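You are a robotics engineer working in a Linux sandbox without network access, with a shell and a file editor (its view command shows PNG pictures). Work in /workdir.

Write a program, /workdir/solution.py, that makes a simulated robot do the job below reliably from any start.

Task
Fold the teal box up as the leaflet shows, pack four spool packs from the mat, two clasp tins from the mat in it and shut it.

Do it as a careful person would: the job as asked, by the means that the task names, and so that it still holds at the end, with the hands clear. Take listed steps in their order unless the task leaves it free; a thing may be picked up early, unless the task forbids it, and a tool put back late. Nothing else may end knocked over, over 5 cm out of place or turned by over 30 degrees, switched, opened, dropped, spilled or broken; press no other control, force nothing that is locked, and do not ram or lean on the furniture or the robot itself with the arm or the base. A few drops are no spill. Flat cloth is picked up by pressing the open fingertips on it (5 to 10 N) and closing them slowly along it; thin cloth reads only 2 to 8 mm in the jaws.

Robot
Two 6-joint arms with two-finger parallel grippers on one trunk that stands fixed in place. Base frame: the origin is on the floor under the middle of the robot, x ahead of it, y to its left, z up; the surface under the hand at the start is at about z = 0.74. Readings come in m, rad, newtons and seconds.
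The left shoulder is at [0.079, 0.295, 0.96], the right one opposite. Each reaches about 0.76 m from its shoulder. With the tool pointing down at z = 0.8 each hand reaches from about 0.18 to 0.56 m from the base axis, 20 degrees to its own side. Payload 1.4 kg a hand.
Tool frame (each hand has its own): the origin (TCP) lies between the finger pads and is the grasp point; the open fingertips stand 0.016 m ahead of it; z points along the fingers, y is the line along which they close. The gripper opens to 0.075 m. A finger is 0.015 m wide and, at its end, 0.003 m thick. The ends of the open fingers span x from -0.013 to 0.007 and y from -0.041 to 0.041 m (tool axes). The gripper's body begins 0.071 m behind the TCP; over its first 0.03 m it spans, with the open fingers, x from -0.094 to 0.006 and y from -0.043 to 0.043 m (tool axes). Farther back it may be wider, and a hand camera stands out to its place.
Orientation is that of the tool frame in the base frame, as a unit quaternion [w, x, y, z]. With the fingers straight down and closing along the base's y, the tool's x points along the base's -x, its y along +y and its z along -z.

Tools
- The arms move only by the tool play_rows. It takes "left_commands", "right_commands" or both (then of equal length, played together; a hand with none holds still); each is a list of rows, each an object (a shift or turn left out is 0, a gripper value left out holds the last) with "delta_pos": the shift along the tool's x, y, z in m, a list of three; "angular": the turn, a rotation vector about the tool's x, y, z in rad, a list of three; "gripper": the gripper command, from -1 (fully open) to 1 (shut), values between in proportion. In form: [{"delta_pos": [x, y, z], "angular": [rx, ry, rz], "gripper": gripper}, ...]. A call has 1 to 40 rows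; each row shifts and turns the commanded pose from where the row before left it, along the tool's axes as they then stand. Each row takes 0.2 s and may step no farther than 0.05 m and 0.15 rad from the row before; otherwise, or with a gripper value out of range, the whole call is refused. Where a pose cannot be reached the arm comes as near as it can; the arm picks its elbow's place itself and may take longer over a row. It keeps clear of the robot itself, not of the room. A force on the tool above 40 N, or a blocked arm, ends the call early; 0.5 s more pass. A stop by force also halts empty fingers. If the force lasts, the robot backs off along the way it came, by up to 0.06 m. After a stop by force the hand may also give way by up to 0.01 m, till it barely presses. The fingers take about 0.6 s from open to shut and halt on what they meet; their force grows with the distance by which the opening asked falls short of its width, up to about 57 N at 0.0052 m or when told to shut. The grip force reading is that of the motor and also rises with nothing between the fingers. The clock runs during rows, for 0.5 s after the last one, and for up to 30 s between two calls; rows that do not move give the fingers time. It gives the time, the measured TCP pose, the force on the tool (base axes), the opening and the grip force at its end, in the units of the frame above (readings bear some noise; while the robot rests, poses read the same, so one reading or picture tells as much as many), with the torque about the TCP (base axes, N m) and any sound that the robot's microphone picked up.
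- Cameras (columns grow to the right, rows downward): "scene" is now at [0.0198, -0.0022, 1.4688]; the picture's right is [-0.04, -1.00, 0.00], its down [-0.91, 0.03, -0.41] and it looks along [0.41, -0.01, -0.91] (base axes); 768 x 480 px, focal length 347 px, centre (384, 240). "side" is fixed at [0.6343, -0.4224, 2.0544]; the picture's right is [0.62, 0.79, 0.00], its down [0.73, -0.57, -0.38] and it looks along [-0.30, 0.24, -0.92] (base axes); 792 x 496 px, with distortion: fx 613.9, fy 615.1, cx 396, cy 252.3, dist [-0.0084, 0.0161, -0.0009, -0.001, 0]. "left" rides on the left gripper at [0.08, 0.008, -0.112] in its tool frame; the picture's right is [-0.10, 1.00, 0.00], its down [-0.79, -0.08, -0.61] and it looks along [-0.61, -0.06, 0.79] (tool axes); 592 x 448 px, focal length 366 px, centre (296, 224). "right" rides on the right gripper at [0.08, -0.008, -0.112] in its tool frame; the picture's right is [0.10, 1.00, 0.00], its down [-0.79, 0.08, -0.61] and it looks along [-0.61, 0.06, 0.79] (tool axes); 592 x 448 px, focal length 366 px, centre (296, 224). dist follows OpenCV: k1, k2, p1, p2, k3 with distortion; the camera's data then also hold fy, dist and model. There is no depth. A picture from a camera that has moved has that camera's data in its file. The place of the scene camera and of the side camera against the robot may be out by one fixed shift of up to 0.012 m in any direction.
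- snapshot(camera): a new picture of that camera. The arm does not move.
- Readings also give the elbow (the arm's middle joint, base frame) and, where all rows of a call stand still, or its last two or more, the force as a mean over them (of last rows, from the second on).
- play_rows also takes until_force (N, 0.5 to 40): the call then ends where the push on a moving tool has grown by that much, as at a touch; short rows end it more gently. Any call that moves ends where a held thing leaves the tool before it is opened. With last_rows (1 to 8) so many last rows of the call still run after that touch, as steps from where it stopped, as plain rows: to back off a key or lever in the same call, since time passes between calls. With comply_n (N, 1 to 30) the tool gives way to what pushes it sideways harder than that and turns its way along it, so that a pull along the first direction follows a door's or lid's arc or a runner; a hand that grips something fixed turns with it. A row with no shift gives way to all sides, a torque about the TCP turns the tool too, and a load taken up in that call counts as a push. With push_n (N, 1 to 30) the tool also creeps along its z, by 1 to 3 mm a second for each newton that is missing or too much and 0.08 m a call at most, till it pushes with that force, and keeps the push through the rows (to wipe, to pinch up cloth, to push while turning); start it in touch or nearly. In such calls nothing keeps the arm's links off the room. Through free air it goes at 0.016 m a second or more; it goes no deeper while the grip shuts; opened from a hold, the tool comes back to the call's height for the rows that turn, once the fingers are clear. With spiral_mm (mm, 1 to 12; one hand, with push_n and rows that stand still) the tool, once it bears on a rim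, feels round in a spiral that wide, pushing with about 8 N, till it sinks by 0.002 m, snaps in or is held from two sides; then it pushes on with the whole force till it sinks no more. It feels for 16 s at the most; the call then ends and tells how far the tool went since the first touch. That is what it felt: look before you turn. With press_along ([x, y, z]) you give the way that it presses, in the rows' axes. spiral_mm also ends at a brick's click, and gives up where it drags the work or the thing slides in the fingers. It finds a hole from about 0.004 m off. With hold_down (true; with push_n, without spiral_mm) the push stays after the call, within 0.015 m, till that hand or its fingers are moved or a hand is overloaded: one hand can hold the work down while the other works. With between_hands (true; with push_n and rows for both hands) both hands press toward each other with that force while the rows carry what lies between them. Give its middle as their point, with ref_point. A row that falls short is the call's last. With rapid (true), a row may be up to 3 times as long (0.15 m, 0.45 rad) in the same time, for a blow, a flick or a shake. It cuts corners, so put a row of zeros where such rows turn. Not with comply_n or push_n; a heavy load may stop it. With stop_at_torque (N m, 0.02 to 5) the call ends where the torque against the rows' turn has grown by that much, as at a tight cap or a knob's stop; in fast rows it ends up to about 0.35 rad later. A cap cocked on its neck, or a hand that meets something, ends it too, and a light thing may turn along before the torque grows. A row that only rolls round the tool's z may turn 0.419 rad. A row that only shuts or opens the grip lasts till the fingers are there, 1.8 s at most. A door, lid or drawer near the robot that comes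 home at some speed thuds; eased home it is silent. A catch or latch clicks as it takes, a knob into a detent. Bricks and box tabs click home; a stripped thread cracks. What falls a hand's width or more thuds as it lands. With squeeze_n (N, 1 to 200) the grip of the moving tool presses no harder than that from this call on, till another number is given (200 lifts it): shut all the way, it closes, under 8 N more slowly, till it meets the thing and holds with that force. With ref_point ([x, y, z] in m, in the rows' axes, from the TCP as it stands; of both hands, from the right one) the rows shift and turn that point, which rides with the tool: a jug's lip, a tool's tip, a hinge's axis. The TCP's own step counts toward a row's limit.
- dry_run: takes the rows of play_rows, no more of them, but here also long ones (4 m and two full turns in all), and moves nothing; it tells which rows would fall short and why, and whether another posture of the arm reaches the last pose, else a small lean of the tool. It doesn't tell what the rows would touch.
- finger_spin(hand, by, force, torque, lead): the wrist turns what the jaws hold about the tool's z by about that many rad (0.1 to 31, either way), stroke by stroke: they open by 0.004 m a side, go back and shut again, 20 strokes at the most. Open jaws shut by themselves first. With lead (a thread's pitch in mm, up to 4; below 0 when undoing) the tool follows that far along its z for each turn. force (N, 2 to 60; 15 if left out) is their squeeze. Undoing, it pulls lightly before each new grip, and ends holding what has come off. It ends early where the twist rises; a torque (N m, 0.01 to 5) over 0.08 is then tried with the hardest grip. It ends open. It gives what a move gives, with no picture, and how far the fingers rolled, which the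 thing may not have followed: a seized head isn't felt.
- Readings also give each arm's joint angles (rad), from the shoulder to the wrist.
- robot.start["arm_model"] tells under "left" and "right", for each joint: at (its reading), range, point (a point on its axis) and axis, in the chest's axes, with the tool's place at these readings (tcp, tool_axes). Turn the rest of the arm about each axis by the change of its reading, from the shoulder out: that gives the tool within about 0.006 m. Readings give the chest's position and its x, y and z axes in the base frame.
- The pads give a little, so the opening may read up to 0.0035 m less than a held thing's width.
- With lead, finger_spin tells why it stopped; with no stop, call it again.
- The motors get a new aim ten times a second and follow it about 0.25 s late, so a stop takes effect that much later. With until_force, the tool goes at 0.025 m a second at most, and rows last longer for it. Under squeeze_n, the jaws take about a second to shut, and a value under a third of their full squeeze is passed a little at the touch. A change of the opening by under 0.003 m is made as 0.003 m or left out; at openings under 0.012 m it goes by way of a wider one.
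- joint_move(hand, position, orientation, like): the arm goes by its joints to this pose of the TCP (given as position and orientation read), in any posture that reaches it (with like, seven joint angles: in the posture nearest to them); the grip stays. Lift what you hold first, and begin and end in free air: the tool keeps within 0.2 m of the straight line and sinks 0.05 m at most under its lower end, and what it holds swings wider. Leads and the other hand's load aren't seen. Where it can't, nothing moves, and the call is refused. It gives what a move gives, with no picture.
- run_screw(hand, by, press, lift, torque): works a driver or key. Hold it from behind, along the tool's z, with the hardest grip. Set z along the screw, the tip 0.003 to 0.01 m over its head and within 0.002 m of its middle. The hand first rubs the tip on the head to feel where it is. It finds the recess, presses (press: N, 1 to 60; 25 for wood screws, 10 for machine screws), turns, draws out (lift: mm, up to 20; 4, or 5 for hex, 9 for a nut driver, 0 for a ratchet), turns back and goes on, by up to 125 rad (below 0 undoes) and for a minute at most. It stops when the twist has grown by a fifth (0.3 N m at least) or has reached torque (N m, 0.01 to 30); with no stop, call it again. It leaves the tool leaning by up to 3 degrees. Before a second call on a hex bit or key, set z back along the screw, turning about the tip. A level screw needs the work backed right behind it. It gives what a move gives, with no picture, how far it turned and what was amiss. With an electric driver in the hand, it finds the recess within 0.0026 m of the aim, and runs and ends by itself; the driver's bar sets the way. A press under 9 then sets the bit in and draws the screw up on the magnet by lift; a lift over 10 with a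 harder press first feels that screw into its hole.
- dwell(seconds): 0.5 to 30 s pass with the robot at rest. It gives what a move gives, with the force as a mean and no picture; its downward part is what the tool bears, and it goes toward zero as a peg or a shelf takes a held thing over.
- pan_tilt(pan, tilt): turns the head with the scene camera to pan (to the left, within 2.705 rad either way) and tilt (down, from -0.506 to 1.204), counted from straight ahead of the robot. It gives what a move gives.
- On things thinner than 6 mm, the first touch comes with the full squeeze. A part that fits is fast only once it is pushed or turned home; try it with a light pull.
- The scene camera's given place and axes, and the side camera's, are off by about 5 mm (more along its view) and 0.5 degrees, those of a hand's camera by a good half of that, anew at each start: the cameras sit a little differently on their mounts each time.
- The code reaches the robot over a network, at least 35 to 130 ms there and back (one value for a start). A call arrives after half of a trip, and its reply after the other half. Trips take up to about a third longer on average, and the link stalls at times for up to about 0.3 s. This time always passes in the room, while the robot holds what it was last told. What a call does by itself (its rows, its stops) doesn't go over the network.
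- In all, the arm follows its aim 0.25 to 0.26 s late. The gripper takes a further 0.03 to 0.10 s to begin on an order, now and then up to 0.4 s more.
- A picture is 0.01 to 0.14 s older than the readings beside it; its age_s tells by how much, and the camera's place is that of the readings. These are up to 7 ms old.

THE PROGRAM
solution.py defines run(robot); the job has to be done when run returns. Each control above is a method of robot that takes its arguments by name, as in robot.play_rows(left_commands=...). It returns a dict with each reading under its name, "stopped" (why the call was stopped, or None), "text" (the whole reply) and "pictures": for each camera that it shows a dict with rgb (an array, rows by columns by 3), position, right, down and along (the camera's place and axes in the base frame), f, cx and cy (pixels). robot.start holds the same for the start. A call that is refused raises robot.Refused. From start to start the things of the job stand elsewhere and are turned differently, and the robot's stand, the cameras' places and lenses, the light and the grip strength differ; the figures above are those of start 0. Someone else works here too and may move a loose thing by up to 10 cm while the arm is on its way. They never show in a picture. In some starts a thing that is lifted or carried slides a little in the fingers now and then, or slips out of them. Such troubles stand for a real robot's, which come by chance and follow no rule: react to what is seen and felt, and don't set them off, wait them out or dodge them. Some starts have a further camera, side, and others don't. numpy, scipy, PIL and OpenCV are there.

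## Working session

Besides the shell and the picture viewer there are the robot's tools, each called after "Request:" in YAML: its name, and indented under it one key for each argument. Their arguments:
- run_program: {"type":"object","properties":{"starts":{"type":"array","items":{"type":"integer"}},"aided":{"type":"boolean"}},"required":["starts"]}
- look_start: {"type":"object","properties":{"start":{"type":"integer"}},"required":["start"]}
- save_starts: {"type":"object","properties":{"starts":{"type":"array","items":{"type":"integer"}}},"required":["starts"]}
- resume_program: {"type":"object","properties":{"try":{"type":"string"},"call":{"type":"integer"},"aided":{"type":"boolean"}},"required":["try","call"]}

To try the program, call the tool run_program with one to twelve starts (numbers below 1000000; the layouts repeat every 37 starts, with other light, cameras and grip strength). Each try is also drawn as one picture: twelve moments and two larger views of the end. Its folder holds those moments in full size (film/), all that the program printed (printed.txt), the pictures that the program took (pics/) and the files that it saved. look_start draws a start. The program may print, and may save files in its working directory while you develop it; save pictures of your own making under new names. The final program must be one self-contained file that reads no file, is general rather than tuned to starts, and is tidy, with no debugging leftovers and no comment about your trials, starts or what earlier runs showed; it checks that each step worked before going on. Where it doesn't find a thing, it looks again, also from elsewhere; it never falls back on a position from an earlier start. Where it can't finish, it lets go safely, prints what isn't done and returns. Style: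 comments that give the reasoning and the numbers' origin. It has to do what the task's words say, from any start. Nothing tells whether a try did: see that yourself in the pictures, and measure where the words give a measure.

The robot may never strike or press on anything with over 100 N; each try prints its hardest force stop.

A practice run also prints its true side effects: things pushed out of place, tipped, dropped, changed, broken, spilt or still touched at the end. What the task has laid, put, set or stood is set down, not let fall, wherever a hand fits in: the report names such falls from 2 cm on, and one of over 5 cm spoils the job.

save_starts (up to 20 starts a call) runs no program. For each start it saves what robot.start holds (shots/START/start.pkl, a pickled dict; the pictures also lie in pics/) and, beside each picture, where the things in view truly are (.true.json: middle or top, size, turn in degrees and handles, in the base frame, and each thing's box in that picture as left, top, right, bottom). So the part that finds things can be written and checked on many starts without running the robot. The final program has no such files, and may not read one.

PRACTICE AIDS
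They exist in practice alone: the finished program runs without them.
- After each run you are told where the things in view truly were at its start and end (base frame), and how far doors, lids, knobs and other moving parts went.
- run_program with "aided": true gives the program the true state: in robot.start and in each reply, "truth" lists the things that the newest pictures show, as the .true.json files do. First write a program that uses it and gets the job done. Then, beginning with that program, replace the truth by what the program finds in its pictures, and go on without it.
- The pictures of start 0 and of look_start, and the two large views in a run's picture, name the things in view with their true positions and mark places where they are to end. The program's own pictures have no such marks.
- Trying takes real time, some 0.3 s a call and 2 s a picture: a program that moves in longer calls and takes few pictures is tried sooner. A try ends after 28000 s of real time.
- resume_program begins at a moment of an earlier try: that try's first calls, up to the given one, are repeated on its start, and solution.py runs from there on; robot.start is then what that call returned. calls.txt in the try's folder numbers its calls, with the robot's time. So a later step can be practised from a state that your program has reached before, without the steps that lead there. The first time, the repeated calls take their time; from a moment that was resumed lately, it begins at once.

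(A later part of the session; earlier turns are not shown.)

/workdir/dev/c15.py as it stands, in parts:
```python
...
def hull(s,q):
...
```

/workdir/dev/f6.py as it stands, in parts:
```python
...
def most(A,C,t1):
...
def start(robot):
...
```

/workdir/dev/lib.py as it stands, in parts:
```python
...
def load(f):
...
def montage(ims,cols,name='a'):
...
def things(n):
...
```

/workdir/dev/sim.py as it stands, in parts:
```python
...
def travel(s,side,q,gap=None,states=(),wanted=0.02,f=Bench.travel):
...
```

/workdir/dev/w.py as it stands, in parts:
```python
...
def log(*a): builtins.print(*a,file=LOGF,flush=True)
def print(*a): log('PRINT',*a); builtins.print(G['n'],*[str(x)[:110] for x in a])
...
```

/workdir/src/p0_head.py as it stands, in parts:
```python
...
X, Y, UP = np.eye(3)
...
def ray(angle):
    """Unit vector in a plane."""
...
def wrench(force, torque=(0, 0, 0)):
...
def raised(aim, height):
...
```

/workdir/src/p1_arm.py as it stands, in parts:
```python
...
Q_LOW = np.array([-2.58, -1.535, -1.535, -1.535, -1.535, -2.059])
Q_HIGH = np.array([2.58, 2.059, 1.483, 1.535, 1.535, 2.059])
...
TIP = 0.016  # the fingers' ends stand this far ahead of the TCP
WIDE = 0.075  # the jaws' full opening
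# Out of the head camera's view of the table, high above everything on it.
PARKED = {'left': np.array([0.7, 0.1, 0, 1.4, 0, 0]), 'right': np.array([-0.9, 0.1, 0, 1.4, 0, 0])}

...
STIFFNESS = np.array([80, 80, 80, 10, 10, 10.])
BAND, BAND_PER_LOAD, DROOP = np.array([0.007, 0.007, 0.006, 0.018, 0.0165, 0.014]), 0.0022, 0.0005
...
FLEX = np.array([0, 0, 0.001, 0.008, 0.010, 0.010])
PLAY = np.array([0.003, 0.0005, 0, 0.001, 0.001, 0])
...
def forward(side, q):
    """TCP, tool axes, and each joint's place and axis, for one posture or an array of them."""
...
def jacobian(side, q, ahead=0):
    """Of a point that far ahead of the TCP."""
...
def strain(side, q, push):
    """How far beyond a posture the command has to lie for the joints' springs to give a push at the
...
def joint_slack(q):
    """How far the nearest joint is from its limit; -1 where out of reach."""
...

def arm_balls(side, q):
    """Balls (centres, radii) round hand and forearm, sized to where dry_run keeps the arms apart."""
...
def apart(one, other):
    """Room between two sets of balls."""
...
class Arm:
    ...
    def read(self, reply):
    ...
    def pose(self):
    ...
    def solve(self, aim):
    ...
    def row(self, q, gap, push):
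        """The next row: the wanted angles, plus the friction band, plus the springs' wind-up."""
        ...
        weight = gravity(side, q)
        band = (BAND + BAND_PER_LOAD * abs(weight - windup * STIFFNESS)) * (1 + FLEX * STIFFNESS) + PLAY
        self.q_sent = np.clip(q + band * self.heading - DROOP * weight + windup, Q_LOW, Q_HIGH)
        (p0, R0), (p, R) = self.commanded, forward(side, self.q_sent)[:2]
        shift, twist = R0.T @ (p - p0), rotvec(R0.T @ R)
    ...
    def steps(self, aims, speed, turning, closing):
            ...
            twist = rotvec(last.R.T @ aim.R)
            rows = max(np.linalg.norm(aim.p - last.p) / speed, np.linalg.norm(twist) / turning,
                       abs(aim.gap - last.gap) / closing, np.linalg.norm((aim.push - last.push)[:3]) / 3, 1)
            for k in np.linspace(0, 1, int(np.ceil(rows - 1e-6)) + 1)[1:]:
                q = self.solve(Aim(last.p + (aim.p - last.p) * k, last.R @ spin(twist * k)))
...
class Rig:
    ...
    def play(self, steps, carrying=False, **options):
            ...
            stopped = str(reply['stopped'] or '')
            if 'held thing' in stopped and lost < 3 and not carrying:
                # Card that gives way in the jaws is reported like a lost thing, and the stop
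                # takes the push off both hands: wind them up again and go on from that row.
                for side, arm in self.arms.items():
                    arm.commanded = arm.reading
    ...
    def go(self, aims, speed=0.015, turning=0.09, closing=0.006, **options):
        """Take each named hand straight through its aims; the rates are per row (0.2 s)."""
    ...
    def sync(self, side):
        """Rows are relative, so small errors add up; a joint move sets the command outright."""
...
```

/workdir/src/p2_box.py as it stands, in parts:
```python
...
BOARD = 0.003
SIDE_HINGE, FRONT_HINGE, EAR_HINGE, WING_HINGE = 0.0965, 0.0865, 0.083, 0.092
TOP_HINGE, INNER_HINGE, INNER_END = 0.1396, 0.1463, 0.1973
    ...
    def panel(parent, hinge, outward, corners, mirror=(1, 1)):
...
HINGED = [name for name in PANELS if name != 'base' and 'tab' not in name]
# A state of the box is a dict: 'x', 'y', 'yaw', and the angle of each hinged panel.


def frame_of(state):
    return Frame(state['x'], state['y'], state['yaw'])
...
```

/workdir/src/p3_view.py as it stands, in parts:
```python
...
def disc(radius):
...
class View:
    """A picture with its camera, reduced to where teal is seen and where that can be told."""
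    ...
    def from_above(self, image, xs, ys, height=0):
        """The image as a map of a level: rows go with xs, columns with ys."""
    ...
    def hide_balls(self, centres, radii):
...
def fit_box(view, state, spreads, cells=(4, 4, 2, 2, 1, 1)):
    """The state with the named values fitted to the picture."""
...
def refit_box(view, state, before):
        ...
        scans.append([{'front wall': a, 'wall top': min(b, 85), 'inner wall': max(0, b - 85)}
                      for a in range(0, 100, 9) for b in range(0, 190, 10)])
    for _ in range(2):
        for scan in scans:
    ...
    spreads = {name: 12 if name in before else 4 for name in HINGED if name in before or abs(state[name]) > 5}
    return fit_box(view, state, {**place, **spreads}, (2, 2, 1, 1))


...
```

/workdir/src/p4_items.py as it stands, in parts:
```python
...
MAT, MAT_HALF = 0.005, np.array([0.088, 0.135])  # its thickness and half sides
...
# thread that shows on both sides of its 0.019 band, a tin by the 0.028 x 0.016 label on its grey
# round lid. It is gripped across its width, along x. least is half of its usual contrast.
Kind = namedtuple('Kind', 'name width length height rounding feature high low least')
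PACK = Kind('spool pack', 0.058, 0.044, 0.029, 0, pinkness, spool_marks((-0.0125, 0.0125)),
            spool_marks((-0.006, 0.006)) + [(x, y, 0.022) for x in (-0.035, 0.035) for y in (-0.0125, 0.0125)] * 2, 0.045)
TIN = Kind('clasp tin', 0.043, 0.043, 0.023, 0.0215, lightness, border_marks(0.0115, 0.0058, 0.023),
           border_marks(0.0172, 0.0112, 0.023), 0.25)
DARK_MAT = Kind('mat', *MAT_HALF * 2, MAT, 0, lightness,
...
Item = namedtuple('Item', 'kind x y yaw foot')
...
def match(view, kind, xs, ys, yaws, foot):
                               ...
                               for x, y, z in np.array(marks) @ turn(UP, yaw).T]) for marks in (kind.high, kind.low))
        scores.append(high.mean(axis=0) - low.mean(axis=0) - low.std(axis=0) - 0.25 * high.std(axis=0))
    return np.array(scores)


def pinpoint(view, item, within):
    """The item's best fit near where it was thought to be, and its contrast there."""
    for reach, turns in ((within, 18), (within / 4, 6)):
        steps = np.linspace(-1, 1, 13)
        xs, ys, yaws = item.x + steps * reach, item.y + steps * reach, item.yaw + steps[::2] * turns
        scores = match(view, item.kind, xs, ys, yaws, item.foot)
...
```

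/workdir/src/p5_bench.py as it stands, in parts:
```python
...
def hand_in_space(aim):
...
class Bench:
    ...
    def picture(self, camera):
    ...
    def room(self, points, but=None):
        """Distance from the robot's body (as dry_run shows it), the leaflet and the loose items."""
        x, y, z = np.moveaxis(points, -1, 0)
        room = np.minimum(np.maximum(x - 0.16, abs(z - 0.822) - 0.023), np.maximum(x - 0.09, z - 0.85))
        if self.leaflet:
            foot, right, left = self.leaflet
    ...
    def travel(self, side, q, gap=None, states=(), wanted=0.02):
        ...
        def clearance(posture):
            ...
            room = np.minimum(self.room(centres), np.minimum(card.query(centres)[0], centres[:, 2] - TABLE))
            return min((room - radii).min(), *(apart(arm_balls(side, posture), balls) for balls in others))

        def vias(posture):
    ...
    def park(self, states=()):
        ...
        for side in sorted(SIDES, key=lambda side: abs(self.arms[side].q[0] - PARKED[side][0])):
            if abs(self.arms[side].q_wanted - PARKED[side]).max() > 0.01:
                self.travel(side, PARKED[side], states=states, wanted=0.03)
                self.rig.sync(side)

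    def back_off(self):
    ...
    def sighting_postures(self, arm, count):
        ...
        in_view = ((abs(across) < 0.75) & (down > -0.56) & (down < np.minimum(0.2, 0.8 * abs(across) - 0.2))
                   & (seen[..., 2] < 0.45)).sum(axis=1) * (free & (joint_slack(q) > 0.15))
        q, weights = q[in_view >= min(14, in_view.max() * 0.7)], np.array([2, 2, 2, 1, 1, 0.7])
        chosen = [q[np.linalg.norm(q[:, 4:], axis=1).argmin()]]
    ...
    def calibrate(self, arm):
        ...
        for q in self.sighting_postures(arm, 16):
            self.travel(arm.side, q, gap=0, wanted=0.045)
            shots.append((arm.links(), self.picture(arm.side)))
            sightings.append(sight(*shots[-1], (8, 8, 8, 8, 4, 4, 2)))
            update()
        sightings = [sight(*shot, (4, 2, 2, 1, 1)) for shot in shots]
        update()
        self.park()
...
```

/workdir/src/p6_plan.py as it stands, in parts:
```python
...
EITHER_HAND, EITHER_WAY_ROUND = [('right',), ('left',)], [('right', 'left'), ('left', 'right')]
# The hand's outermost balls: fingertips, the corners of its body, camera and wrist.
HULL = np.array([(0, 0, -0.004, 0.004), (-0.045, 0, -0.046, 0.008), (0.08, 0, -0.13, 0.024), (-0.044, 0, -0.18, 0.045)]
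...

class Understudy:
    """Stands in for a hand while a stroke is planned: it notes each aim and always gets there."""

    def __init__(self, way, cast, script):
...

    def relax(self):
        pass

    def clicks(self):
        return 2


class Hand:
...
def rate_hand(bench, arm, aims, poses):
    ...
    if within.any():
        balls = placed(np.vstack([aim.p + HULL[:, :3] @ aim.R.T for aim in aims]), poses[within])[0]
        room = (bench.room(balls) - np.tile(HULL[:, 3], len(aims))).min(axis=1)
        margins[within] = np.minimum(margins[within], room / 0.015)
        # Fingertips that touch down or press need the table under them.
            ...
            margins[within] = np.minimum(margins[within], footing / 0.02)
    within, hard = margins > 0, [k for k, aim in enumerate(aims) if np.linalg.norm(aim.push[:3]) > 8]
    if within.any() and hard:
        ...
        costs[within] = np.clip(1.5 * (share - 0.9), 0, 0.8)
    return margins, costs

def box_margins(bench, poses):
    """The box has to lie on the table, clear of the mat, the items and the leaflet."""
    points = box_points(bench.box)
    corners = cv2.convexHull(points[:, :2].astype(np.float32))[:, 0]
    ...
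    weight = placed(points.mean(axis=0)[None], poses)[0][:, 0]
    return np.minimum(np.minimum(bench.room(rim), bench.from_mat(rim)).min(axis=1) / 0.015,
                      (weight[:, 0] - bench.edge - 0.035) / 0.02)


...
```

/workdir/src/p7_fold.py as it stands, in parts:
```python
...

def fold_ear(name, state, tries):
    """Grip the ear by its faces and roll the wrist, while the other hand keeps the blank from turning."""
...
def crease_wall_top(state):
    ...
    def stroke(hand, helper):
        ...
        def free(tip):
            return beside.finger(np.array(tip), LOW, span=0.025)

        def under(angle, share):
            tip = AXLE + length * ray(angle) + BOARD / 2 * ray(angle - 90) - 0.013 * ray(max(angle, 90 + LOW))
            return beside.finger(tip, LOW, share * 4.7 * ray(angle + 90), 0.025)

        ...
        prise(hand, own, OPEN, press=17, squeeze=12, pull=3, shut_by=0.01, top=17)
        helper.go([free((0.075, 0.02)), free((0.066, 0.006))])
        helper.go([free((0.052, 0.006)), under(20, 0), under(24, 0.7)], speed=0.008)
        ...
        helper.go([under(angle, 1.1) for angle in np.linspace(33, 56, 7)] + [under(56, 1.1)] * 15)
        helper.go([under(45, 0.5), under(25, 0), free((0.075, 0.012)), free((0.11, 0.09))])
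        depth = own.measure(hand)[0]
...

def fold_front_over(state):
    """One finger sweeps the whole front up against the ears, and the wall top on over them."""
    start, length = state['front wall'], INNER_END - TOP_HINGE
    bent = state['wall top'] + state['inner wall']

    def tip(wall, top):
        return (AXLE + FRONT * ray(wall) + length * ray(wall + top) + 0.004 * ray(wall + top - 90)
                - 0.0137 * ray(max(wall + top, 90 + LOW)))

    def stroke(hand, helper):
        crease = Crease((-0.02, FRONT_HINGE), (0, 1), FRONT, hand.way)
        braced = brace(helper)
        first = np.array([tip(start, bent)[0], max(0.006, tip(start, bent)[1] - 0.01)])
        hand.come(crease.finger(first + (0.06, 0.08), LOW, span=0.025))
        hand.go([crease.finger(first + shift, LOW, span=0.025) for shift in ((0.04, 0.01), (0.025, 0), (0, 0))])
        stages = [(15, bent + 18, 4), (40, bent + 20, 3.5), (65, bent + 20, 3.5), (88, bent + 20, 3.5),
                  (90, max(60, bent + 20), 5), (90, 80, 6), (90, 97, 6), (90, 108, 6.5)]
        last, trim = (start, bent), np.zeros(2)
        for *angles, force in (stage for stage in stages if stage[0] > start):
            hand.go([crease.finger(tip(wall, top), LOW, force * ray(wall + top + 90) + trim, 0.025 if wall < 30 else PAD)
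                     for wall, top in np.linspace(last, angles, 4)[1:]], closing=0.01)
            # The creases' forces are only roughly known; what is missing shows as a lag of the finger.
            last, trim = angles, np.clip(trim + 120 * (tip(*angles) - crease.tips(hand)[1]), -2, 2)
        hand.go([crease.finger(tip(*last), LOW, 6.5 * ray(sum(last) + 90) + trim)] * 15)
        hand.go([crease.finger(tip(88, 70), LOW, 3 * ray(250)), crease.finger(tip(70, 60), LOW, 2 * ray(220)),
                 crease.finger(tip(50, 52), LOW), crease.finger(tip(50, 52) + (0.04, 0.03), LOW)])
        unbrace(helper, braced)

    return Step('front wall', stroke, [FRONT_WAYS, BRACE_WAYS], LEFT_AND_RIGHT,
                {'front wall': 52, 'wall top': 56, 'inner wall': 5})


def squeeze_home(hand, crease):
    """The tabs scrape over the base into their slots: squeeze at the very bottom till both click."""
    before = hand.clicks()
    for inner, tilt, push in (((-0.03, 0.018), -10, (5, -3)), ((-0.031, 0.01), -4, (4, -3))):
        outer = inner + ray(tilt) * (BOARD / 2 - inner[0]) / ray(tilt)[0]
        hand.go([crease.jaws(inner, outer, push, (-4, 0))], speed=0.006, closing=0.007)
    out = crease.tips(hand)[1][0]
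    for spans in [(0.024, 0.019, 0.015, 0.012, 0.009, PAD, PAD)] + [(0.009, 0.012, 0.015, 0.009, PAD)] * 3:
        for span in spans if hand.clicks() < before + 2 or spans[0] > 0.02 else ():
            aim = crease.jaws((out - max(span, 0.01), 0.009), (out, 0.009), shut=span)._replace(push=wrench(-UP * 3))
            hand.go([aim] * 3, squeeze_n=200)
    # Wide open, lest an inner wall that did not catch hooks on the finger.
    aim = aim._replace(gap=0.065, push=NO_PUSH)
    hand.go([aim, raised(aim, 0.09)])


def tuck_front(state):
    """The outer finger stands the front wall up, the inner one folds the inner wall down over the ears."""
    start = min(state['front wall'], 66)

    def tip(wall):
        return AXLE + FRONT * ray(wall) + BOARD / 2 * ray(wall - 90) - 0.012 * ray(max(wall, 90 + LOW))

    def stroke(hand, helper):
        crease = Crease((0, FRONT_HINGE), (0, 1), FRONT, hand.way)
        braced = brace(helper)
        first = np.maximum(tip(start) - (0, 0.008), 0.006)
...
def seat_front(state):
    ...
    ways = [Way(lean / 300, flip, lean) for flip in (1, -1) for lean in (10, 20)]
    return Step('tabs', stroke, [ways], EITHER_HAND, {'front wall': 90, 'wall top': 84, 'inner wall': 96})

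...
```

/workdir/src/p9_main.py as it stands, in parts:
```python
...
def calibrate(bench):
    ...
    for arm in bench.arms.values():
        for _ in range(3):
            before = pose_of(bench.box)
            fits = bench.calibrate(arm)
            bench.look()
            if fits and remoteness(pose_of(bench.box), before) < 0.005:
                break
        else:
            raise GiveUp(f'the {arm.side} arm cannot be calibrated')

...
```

```bash
cd /workdir; cat > /tmp/m.py <<'E'
exec(open('/workdir/dev/lib.py').read())
def mk(k):
    def f(rgb):
        r,g,b=np.moveaxis(rgb.astype(np.float32),-1,0); s=r+g+b+60
        return np.log(s/3)+k*(g-b)/s
    return TIN._replace(feature=f)
KS=(0,3,6,10); R={k:[] for k in KS}
for n in range(37):
    T=things(n); pic=pickle.load(open(f'shots/{n}/start.pkl','rb'))['pictures']['scene']; v=View(pic)
    seen=[t for t in json.load(open(glob.glob(f'shots/{n}/pics/*scene.true.json')[0]))['things'] if t['name']=='clasp tin']
    its=[t for t in T if t['name'] in('clasp tin','spool pack')]; bx=[t for t in T if t['name']=='teal box'][0]['centre']
    F=pickle.load(open('dev/furniture.pkl','rb'))[n]
    xs,ys=np.arange(F[0],F[1][0]+0.06,0.004),np.arange(bx[1]-0.1,0.45,0.004)
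    for k in KS:
        K=mk(k); tr=[pinpoint(v,Item(K,*t['centre'][:2],t['yaw'],MAT),0.02)[1] for t in seen]
        b=match(v,K,xs,ys,np.arange(0,180,15),MAT).max(0)
        for t in its: b[np.hypot(xs[:,None]-t['centre'][0],ys-t['centre'][1])<0.04]=-1
        R[k].append((n,tr,b.max()))
for k in KS:
    tr=np.array([x for r in R[k] for x in r[1]]); fa=np.array([r[2] for r in R[k]])
    print(k,np.sort(tr)[:10],np.median(tr),np.sort(fa)[-5:], np.sort([min(r[1])-r[2] for r in R[k] if r[1]])[:8])
for f,xy in (('102_start4/pics/797_left',(0.503,0.198)),('102_start4/pics/783_left',(0.497,0.105)),('102_start4/pics/783_left',(0.503,0.198))):
    v=View(load(f'runs/{f}.png')); print([ (lambda r:(round(r[0].x,3),round(r[0].y,3),round(float(r[1]),2)))(pinpoint(v,pinpoint(v,Item(mk(k),*xy,86,MAT),0.03)[0],0.01)) for k in KS])
E
python3 /tmp/m.py
```

```text
0 [-0.031  0.097  0.105  0.122  0.158  0.175  0.189  0.202  0.205  0.221] 0.44116127 [0.388 0.455 0.477 0.501 0.523] [-0.3   -0.267 -0.253 -0.248 -0.216 -0.167 -0.156 -0.122]
3 [-0.039  0.123  0.126  0.162  0.208  0.217  0.227  0.238  0.242  0.251] 0.4671458 [0.427 0.459 0.512 0.518 0.532] [-0.295 -0.273 -0.239 -0.203 -0.183 -0.154 -0.135 -0.105]
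6 [-0.044  0.122  0.132  0.203  0.244  0.248  0.253  0.268  0.276  0.28 ] 0.48442447 [0.459 0.476 0.533 0.533 0.541] [-0.311 -0.288 -0.213 -0.192 -0.142 -0.139 -0.115 -0.11 ]
10 [-0.036  0.113  0.134  0.254  0.279  0.291  0.295  0.314  0.318  0.32 ] 0.49989873 [0.521 0.533 0.538 0.548 0.551] [-0.362 -0.26  -0.181 -0.178 -0.126 -0.126 -0.106 -0.084]
[(np.float64(0.513), np.float64(0.19), 0.19), (np.float64(0.513), np.float64(0.189), 0.18), (np.float64(0.513), np.float64(0.18), 0.21), (np.float64(0.513), np.float64(0.181), 0.33)]
[(np.float64(0.517), np.float64(0.106), 0.24), (np.float64(0.517), np.float64(0.106), 0.28), (np.float64(0.517), np.float64(0.106), 0.31), (np.float64(0.517), np.float64(0.106), 0.36)]
[(np.float64(0.526), np.float64(0.207), 0.21), (np.float64(0.526), np.float64(0.207), 0.24), (np.float64(0.526), np.float64(0.208), 0.26), (np.float64(0.526), np.float64(0.208), 0.3)]
```

```bash
cd /workdir; cat > /tmp/m.py <<'E'
exec(open('/workdir/dev/lib.py').read())
ims=[]
for n in range(37):
    pic=pickle.load(open(f'shots/{n}/start.pkl','rb'))['pictures']['scene']; v=View(pic)
    seen=[t for t in json.load(open(glob.glob(f'shots/{n}/pics/*scene.true.json')[0]))['things'] if t['name']=='clasp tin']
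    for t in seen:
        it,c=pinpoint(v,Item(TIN,*t['centre'][:2],t['yaw'],MAT),0.02); g=np.arange(-0.05,0.05,0.001)
        im=v.from_above(v.rgb[...,::-1].copy(),t['centre'][0]-g,t['centre'][1]-g,0.028); cv2.putText(im,'%d %.2f'%(n,c),(1,11),0,0.4,(0,255,255)); ims.append(im)
montage(ims,12)
E
python3 /tmp/m.py; ls -d runs/09[7-9]* runs/10*
```

```text
runs/097_start0
runs/097_start13
runs/097_start16
runs/097_start23
runs/097_start26
runs/097_start29
runs/097_start7
runs/097_start9
runs/098_start0
runs/098_start13
runs/098_start26
runs/098_start9
runs/099_start0
runs/099_start13
runs/099_start4
runs/099_start9
runs/100_start0
runs/101_start0
runs/102_start0
runs/102_start13
runs/102_start4
runs/102_start9
runs/103_start0
```

View /workdir/view/a.png

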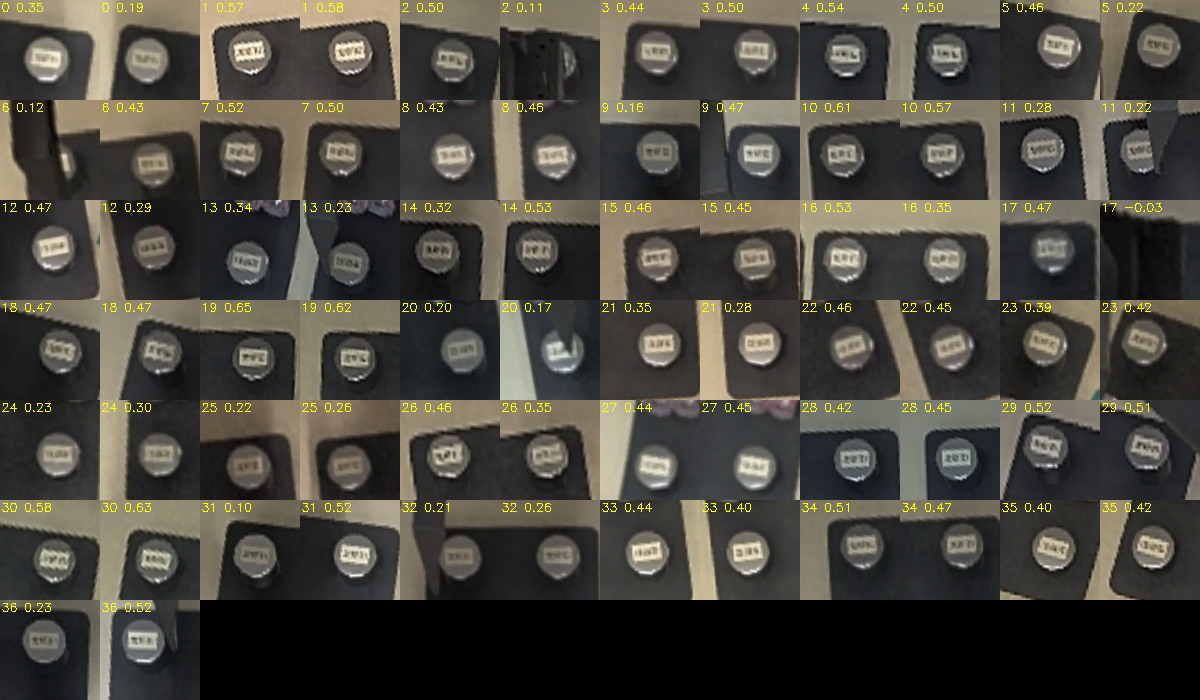

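```bash
cd /workdir; python3 - <<'E'
import re
p='src/p4_items.py'; s=open(p).read()
s=s.replace('''        scores.append(high.mean(axis=0) - low.mean(axis=0) - low.std(axis=0) - 0.25 * high.std(axis=0))
    return np.array(scores)
''','''        scores.append(high.mean(axis=0) - low.mean(axis=0) - low.std(axis=0) - 0.25 * high.std(axis=0))
    if not kind.rounding:
        return np.array(scores)
    # In shade or glare the label hardly stands out from the glossy lid, but the lid's round outline does.
    inside, outside = (np.array([view.from_above(image, xs + x, ys + y, foot + kind.height)
                                 for x, y in ray(np.arange(0, 360, 24)).T * (kind.rounding + off)])
                       for off in (-0.004, 0.0045))
    return np.array(scores) + np.maximum(abs((inside - outside).mean(axis=0)) - (inside - outside).std(axis=0), 0)
''')
open(p,'w').write(s)
E
cat > /tmp/m.py <<'E'
exec(open('/workdir/dev/lib.py').read())
class Fake:
    def __init__(s,n): s.start=pickle.load(open(f'/workdir/shots/{n}/start.pkl','rb'))
    def snapshot(s,camera): return s.start
R={TIN:[],PACK:[]} if 0 else {'clasp tin':[],'spool pack':[]}
for n in range(37):
    T=things(n); b=Bench(Fake(n)); v=b.head_view()
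    its=[t for t in T if t['name'] in('clasp tin','spool pack')]; bx=[t for t in T if t['name']=='teal box'][0]['centre']
    F=pickle.load(open('dev/furniture.pkl','rb'))[n]
    xs,ys=np.arange(F[0],F[1][0]+0.06,0.004),np.arange(bx[1]-0.1,0.45,0.004)
    w=View(b.picture('scene')); w.known[:]=1
    for side,arm in b.arms.items():
        w.hide_balls(*arm_balls(side,arm.q)); w.hide_balls(*hand_in_space(arm.pose())); w.hide_balls(np.linspace(*forward(side, arm.q)[2][1:3], 7), np.full(7, 0.045))
    kn=cv2.erode(w.known,disc(12))
    for K in (TIN,PACK):
        seen=[t for t in its if t['name']==K.name and w.from_above(kn,np.array(t['centre'][:1]),np.array(t['centre'][1:2]),0.025)[0,0]>0.5]
        tr=[pinpoint(v,Item(K,*t['centre'][:2],t['yaw'],MAT),0.02)[1] for t in seen]
        m=match(v,K,xs,ys,np.arange(0,180,15),MAT).max(0)*w.from_above(kn,xs,ys,0.025)
        for t in its: m[np.hypot(xs[:,None]-t['centre'][0],ys-t['centre'][1])<0.04]=-1
        i,j=np.unravel_index(m.argmax(),m.shape); R[K.name].append((n,tr,m.max(),xs[i]-F[1][0],ys[j]))
for k in R:
    tr=np.array([x for r in R[k] for x in r[1]]); fa=np.array([r[2] for r in R[k]])
    print(k,len(tr),np.sort(tr)[:10],np.median(tr),np.array(sorted([r[2:] for r in R[k]])[-6:]).tolist().__repr__()[:0],np.array(sorted([r[2:] for r in R[k]])[-6:]))
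for f,xy in (('102_start4/pics/797_left',(0.503,0.198)),('102_start4/pics/783_left',(0.497,0.105)),('102_start4/pics/783_left',(0.503,0.198))):
    v=View(load(f'runs/{f}.png')); print((lambda r:(round(r[0].x,3),round(r[0].y,3),round(float(r[1]),2)))(pinpoint(v,pinpoint(v,Item(TIN,*xy,86,MAT),0.03)[0],0.01)))
E
python3 /tmp/m.py
```

```text
clasp tin 63 [0.798 0.799 0.82  0.844 0.857 0.867 0.877 0.888 0.89  0.892] 0.9881397  [[ 0.121 -0.096  0.076]
 [ 0.128 -0.055  0.136]
 [ 0.146 -0.119  0.152]
 [ 0.151 -0.274  0.191]
 [ 0.192 -0.358 -0.083]
 [ 0.211 -0.375 -0.097]]
spool pack 136 [0.032 0.047 0.05  0.051 0.053 0.053 0.057 0.057 0.057 0.058] 0.107855454  [[ 0.02  -0.308  0.15 ]
 [ 0.02  -0.274  0.175]
 [ 0.021 -0.299  0.109]
 [ 0.022 -0.26   0.148]
 [ 0.024 -0.226 -0.004]
 [ 0.034 -0.331  0.075]]
(np.float64(0.513), np.float64(0.184), 0.9)
(np.float64(0.515), np.float64(0.105), 0.37)
(np.float64(0.526), np.float64(0.207), 0.21)
```

```bash
cd /workdir; cp -r src /tmp/w/src15; cat > /tmp/ed.py <<'E'
def edit(p,*pairs):
    import glob
    p=glob.glob(f'/workdir/src/{p}*')[0] if '/' not in p else p
    s=open(p).read()
    for a,b in zip(pairs[::2],pairs[1::2]):
        assert s.count(a)==1,(p,s.count(a),a)
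        s=s.replace(a,b)
    open(p,'w').write(s)
def between(p,a,b,new):
    import glob
    p=glob.glob(f'/workdir/src/{p}*')[0]
    s=open(p).read(); assert s.count(a)==1,(a,s.count(a)); i=s.index(a); j=s.index(b,i) if b else len(s)
    open(p,'w').write(s[:i]+new+s[j:])
E
cat > /tmp/m.py <<'E'
exec(open('/tmp/ed.py').read())
edit('p1',
'''        band = (BAND + BAND_PER_LOAD * abs(weight - windup * STIFFNESS)) * (1 + FLEX * STIFFNESS) + PLAY
        self.q_sent = np.clip(q + band * self.heading - DROOP * weight + windup, Q_LOW, Q_HIGH)
''','''        band = (BAND + BAND_PER_LOAD * abs(weight - windup * STIFFNESS)) * self.heading
        if push.any():  # the friction is read as force too, and the sum has to stay well short of the 40 N stop
            friction = np.linalg.solve(jacobian(side, q).T, band * STIFFNESS)[:3]
            band *= next((k for k in (1, 0.8, 0.6, 0.4, 0.2) if np.linalg.norm(push[:3] + friction * k) < 31), 0)
        beyond = band * (1 + FLEX * STIFFNESS) + PLAY * self.heading - DROOP * weight + windup
        self.q_sent = np.clip(q + beyond, Q_LOW, Q_HIGH)
''',
'''            rows = max(np.linalg.norm(aim.p - last.p) / speed, np.linalg.norm(twist) / turning,
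                       abs(aim.gap - last.gap) / closing, np.linalg.norm((aim.push - last.push)[:3]) / 3, 1)
''','''            # A push is built up gently, by 3 N and an eighth of the lag allowed a row at most.
            more = aim.push - last.push
            rows = max(np.linalg.norm(aim.p - last.p) / speed, np.linalg.norm(twist) / turning, 1,
                       abs(aim.gap - last.gap) / closing, np.linalg.norm(more[:3]) / 3,
                       strain(self.side, self.q_wanted, more)[1] * 8)
''',
'''            if 'held thing' in stopped and lost < 3 and not carrying:
                # Card that gives way in the jaws is reported like a lost thing, and the stop
                # takes the push off both hands: wind them up again and go on from that row.
''','''            pushing = any(arm.push.any() for arm in self.arms.values())
            if lost < 3 and ('held thing' in stopped and not carrying or 'blocked' in stopped and pushing):
                # Card that gives way in the jaws is reported like a lost thing, a soft arm that pushes like a
                # blocked one. The stop takes the push off both hands: wind them up again and go on from that row.
''',
'''def arm_balls(side, q):''','''def hull(gap):
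    """Only the outermost balls, for quick checks: both fingers' edges, the body's corners, camera and wrist."""
    return np.array([(x, s * (gap / 2 + y), z, r) for s in (-1, 1) for x, y, z, r in (
        (0, 0.002, -0.004, 0.004), (-0.045, 0.007, -0.046, 0.008), (-0.084, 0.012, -0.087, 0.012))]
        + [(x, y, -0.1, 0.018) for x in (-0.078, -0.01) for y in (-0.04, 0.04)]
        + [(0.08, 0, -0.13, 0.024), (-0.044, 0, -0.18, 0.045)])


def from_body(points):
    """Distance from the robot's own body, as dry_run shows it: a platform ahead of it, and both shoulders."""
    x, y, z = np.moveaxis(points, -1, 0)
    return np.minimum(np.maximum(x - BODY_FRONT, abs(z - 0.828) - 0.029),
                      np.sqrt((x - 0.06) ** 2 + (abs(y) - 0.3) ** 2 + (z - 0.955) ** 2) - 0.07)


def body_room(side, q, balls):
    """The robot refuses postures in which the hand, as commanded, comes near its body (known to 0.006)."""
    p, R = forward(side, q)[:2]
    centres = (p + R[..., 2] * TIP)[..., None, :] + balls[..., :3] @ R.swapaxes(-1, -2)
    return (from_body(centres) - balls[..., 3]).min(axis=-1) - 0.006


def arm_balls(side, q):''',
'''WIDE = 0.075  # the jaws' full opening
''','''WIDE = 0.075  # the jaws' full opening
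BODY_FRONT = 0.164
''')

edit('p3',
'''                      for a in range(0, 100, 9) for b in range(0, 190, 10)])
''','''                      for a in range(0, 75, 9) for b in range(0, 130, 10)] + [{'front wall': 90, **TUCKED}])
''',
'''    return fit_box(view, state, {**place, **spreads}, (2, 2, 1, 1))
''','''    if state['front wall'] > STANDING:  # then the inner wall hardly shows, but it can only be down
        state, spreads = {**state, **TUCKED}, {name: spread for name, spread in spreads.items() if name not in TUCKED}
    return fit_box(view, state, {**place, **spreads}, (2, 2, 1, 1))
''')
edit('p2','''# A state of the box is a dict: 'x', 'y', 'yaw', and the angle of each hinged panel.
''','''# A state of the box is a dict: 'x', 'y', 'yaw', and the angle of each hinged panel.
# By itself the front wall springs back to under 60 degrees; it only stands with its inner wall tucked in.
STANDING, TUCKED = 78, {'wall top': 83, 'inner wall': 97}
''')
edit('p4','* 2, 0.045)','* 2, 0.03)','0.023), 0.25)','0.023), 0.22)',
"least is half of its usual contrast.","least is about what empty places score at the most.")

edit('p5',
'''        """Distance from the robot's body (as dry_run shows it), the leaflet and the loose items."""
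        x, y, z = np.moveaxis(points, -1, 0)
        room = np.minimum(np.maximum(x - 0.16, abs(z - 0.822) - 0.023), np.maximum(x - 0.09, z - 0.85))
''','''        """Distance from the robot's body, the leaflet and the loose items."""
        (x, y, z), room = np.moveaxis(points, -1, 0), from_body(points)
''',
'''            return min((room - radii).min(), *(apart(arm_balls(side, posture), balls) for balls in others))
''','''            return min((room - radii).min(), body_room(side, posture, hull(span)),
                       *(apart(arm_balls(side, posture), balls) for balls in others))
''',
'''            if abs(self.arms[side].q_wanted - PARKED[side]).max() > 0.01:
                self.travel(side, PARKED[side], states=states, wanted=0.03)
                self.rig.sync(side)
''','''            for _ in range(3):
                if abs(self.arms[side].q_wanted - PARKED[side]).max() > 0.01:
                    try:
                        self.travel(side, PARKED[side], states=states, wanted=0.03)
                        self.rig.sync(side)
                    except Setback:
                        self.back_off()
''',
'''                   & (seen[..., 2] < 0.45)).sum(axis=1) * (free & (joint_slack(q) > 0.15))
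''','''                   & (seen[..., 2] < 0.45)).sum(axis=1) * (free & (joint_slack(q) > 0.15))
''',
'''            self.travel(arm.side, q, gap=0, wanted=0.045)
''','''            try:
                self.travel(arm.side, q, gap=0, wanted=0.045)
            except Setback:
                self.back_off()
                continue
''',
'''        sightings = [sight(*shot, (4, 2, 2, 1, 1)) for shot in shots]
''','''        if len(shots) < 10:
            return False
        sightings = [sight(*shot, (4, 2, 2, 1, 1)) for shot in shots]
''')

between('p6',"# The hand's outermost balls","\n\nclass Understudy","")
edit('p6',
'''        balls = placed(np.vstack([aim.p + HULL[:, :3] @ aim.R.T for aim in aims]), poses[within])[0]
        room = (bench.room(balls) - np.tile(HULL[:, 3], len(aims))).min(axis=1)
''','''        hulls = np.array([hull(aim.gap) for aim in aims])
        balls = placed(np.vstack([aim.p + own[:, :3] @ aim.R.T for aim, own in zip(aims, hulls)]), poses[within])[0]
        room = (bench.room(balls) - hulls[..., 3].ravel()).min(axis=1)
''')
between('p6',"    within, hard = margins > 0","    return margins, costs",'''    within, hard = margins > 0, [k for k, aim in enumerate(aims) if np.linalg.norm(aim.push[:3]) > 2]
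    if within.any():
        q = q[within]
        if hard:
            pushes = np.array([aims[k].push for k in hard]).reshape(-1, 3) @ turns[within].transpose(0, 2, 1)
            windup, share = strain(arm.side, q[:, hard] + arm.errors[:6], pushes.reshape(-1, len(hard), 6))
            costs[within] = np.clip(1.5 * (share.max(axis=1) - 0.9), 0, 0.8)
            q[:, hard] += windup
        margins[within] = np.minimum(margins[within], body_room(arm.side, q, hulls).min(axis=1) / 0.01)
''')
edit('p6',
'''    """The box has to lie on the table, clear of the mat, the items and the leaflet."""
''','''    """The box has to lie on the table, clear of the robot, the mat, the items and the leaflet."""
''',
'''    return np.minimum(np.minimum(bench.room(rim), bench.from_mat(rim)).min(axis=1) / 0.015,
                      (weight[:, 0] - bench.edge - 0.035) / 0.02)
''','''    # Its walls are too high to pass under the robot's platform, whose place in the pictures may be 0.012 out.
    room = np.min([bench.room(rim), bench.from_mat(rim), rim[..., 0] - BODY_FRONT - 0.008], axis=0)
    return np.minimum(room.min(axis=1) / 0.015, (weight[:, 0] - bench.edge - 0.035) / 0.02)
''')

edit('p7',
'''            return beside.finger(np.array(tip), LOW, span=0.025)
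''','''            return beside.finger(np.array(tip), LOW, span=0.04)
''',
'''share * 4.7 * ray(angle + 90), 0.025)''','''share * 4.7 * ray(angle + 90), 0.04)''')
between('p7',"        helper.go([free((0.075, 0.02)), free((0.066, 0.006))])","        helper.go([under(45, 0.5)",'''        helper.go([free((0.078, 0.02))])
        helper.go([free((0.066, 0.007)), free((0.052, 0.007)), under(20, 0), under(23, 0.6)], speed=0.007)
        depth, _, span = own.measure(hand)
        hand.go([own.pinch(depth + 0.003, 17, span + 0.007, press=17, pull=1)], speed=0.008, closing=1, squeeze_n=200)
        helper.go([under(*stage) for stage in np.linspace((26, 0.7), (56, 1.1), 10)] + [under(56, 1.1)] * 15)
''')
between('p7',"def fold_front_over","    return Step('front wall'",'''def fold_front_over(state):
    """One finger sweeps the whole front up against the ears, and the wall top on over them."""
    start, length = max(0, state['front wall']), INNER_END - TOP_HINGE
    bent = state['wall top'] + state['inner wall']

    def tip(wall, top):
        # Till the front stands, an error of the force shows as one of the overlap; so that is ample at first.
        overlap = np.interp(wall + top, (130, 180), (0.021, 0.015))
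        return (AXLE + FRONT * ray(wall) + length * ray(wall + top) + 0.004 * ray(wall + top - 90)
                - overlap * ray(max(wall + top, 90 + LOW)))

    def stroke(hand, helper):
        crease = Crease((-0.02, FRONT_HINGE), (0, 1), FRONT, hand.way)

        def pushing(point, force=(0, 0)):
            return crease.finger(point, LOW, force, 0.055)  # the other finger has to stay clear of the card's edge

        braced = brace(helper)
        first = np.array([tip(start, bent)[0], max(0.011, tip(start, bent)[1] - 0.008)])
        hand.come(pushing(first + (0.07, 0.08)))
        hand.go([pushing(first + shift) for shift in ((0.05, 0.02), (0.035, 0), (0, 0))], speed=0.012)
        # Under the force that lifts the front wall, the wall top gives by some 22 degrees.
        stages = [(8, bent + 15, 2.6), *[(wall, bent + 22, force) for wall, force in ((22, 3.4), (42, 3), (65, 3), (86, 3))],
                  (89, max(62, bent + 22), 4.6), (89, 80, 5.5), (89, 97, 5.8), (89, 108, 6.3)]
        last, trim = (start, bent), np.zeros(2)
        for *angles, force in (stage for stage in stages if stage[0] > start):
            hand.go([pushing(tip(wall, top), force * ray(wall + top + 90) + trim)
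                     for wall, top in np.linspace(last, angles, 5)[1:]])
            # The creases' forces are only roughly known; what is missing shows as a lag of the finger.
            last, trim = angles, np.clip(trim + 80 * (tip(*angles) - crease.tips(hand)[1]), -2, 2)
        hand.go([pushing(tip(*last), 6.3 * ray(sum(last) + 90) + trim)] * 15)
        hand.go([pushing(tip(88, 70), 3 * ray(250)), pushing(tip(70, 60), 2 * ray(220)),
                 pushing(tip(50, 52)), pushing(tip(50, 52) + (0.04, 0.04))])
        unbrace(helper, braced)

''')
between('p7',"def squeeze_home","def tuck_front",'''def squeeze_home(hand, crease):
    """The tabs scrape over the base to their slots, and both have to click."""
    for inner, tilt, push in (((-0.03, 0.018), -10, (5, -3)), ((-0.031, 0.012), -4, (4, -3))):
        outer = inner + ray(tilt) * (BOARD / 2 - inner[0]) / ray(tilt)[0]
        hand.go([crease.jaws(inner, outer, push, (-4, 0))], speed=0.006, closing=0.007)

    def astride(span, height, press=0):
        return crease.jaws((out - max(span, 0.01), height), (out, height), shut=span)._replace(push=wrench(-UP * press))

    out = crease.tips(hand)[1][0]
    for span in (0.024, 0.019, 0.015, 0.012):
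        hand.go([astride(span, 0.011, 3)] * 3, squeeze_n=200)
    # The jaws' own friction would keep the tabs from dropping, so they push down while they squeeze:
    # hard and low to bring the tabs over the slots, then lightly from higher up to stroke them in.
    for squeeze, height in ((26, 0.016), (14, 0.03), (34, 0.016), (18, 0.03)):
        if hand.clicks() < 2:
            out = sum(crease.tips(hand))[0] / 2 + 0.005
            hand.go([astride(0.019, 0.012), astride(0.019, height)], squeeze_n=200)
            hand.go([astride(PAD, height)] * 5 + [astride(PAD, height - 0.005, 16)] * 6, closing=1, squeeze_n=squeeze)
            hand.relax()
    # Wide open, lest an inner wall that did not catch hooks on the finger.
    aim = astride(0.01, 0.012)._replace(gap=0.065)
    hand.go([aim, raised(aim, 0.09)], squeeze_n=200)


''')
edit('p7',"""LEFT_AND_RIGHT,
                {'front wall': 90, 'wall top': 84, 'inner wall': 96})""","""LEFT_AND_RIGHT, {'front wall': 90, **TUCKED})""",
"""EITHER_HAND, {'front wall': 90, 'wall top': 84, 'inner wall': 96})""","""EITHER_HAND, {'front wall': 90, **TUCKED})""",
'''def fold_ear(''','''def touch_down(side, state):
    """Pictures tell a hand's height least well; one touch on the card mends that."""
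    def stroke(hand):
        pin(hand, hand.way.spot, 6)
        hand.is_at_height(BOARD)
        unpin(hand)

    spots = [(0, y, BOARD) for y in (0.17, 0.05, -0.07, -0.22)]
    return Step('touch', stroke, [[way for way in pin_ways(spots, state) if way.spot.R[2, 2] < -0.9]], [(side,)], {})


def fold_ear(''')
edit('p6','''    def relax(self):
        pass
''','''    def relax(self):
        pass

    def is_at_height(self, height):
        pass
''','''    def clicks(self):
        return self.bench''','''    def is_at_height(self, height):
        """The fingertips are known to be this high; the arm's reckoning is shifted to match."""
        shift = np.clip(height - self.pose().p[2], -0.006, 0.006)
        self.arm.errors[8] += shift
        self.arm.goal = raised(self.arm.goal, shift)

    def clicks(self):
        return self.bench''')
E
python3 /tmp/m.py; grep -h -E "^[0-9]+ [0-9]+s pin:" runs/102_start{4,9,13}/log.txt | grep -oE "[LR]\([^)]*\) e\([^)]*\) g[0-9./]+ F\([^)]*\)" | awk 'NR%2==0' | tr '\n' ';' | cut -c1-1500
```

```text
L(-59 165 5) e(-4 -10 6) g0.0/42 F(2 -3 16);L(-59 165 5) e(-4 -10 6) g0.0/42 F(1 -2 15);L(48 166 4) e(-7 -9 5) g0.0/42 F(-0 -2 15);L(-63 169 7) e(-8 -6 8) g0.0/41 F(-1 1 16);L(29 23 6) e(-11 -2 7) g0.0/44 F(-1 -5 16);R(-40 -58 5) e(0 2 6) g0.0/41 F(-1 -1 18);R(-38 -59 5) e(2 1 6) g0.0/40 F(1 -0 18);L(-59 172 5) e(-4 -3 6) g0.0/40 F(-0 -0 14);L(50 172 5) e(-5 -3 6) g0.0/40 F(3 -3 17);L(-59 171 7) e(-4 -4 8) g0.0/40 F(-0 -0 16);L(-57 172 5) e(-2 -3 6) g0.0/40 F(-1 2 16);L(32 24 7) e(-8 -1 8) g0.0/40 F(0 0 16);L(-54 115 4) e(1 -5 5) g0.0/42 F(6 0 16);R(50 121 4) e(-5 1 5) g0.0/43 F(-2 -3 14);L(-57 171 4) e(-2 -4 5) g0.0/44 F(-1 1 14);L(-58 170 5) e(-3 -5 6) g0.0/45 F(1 -1 16);
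```

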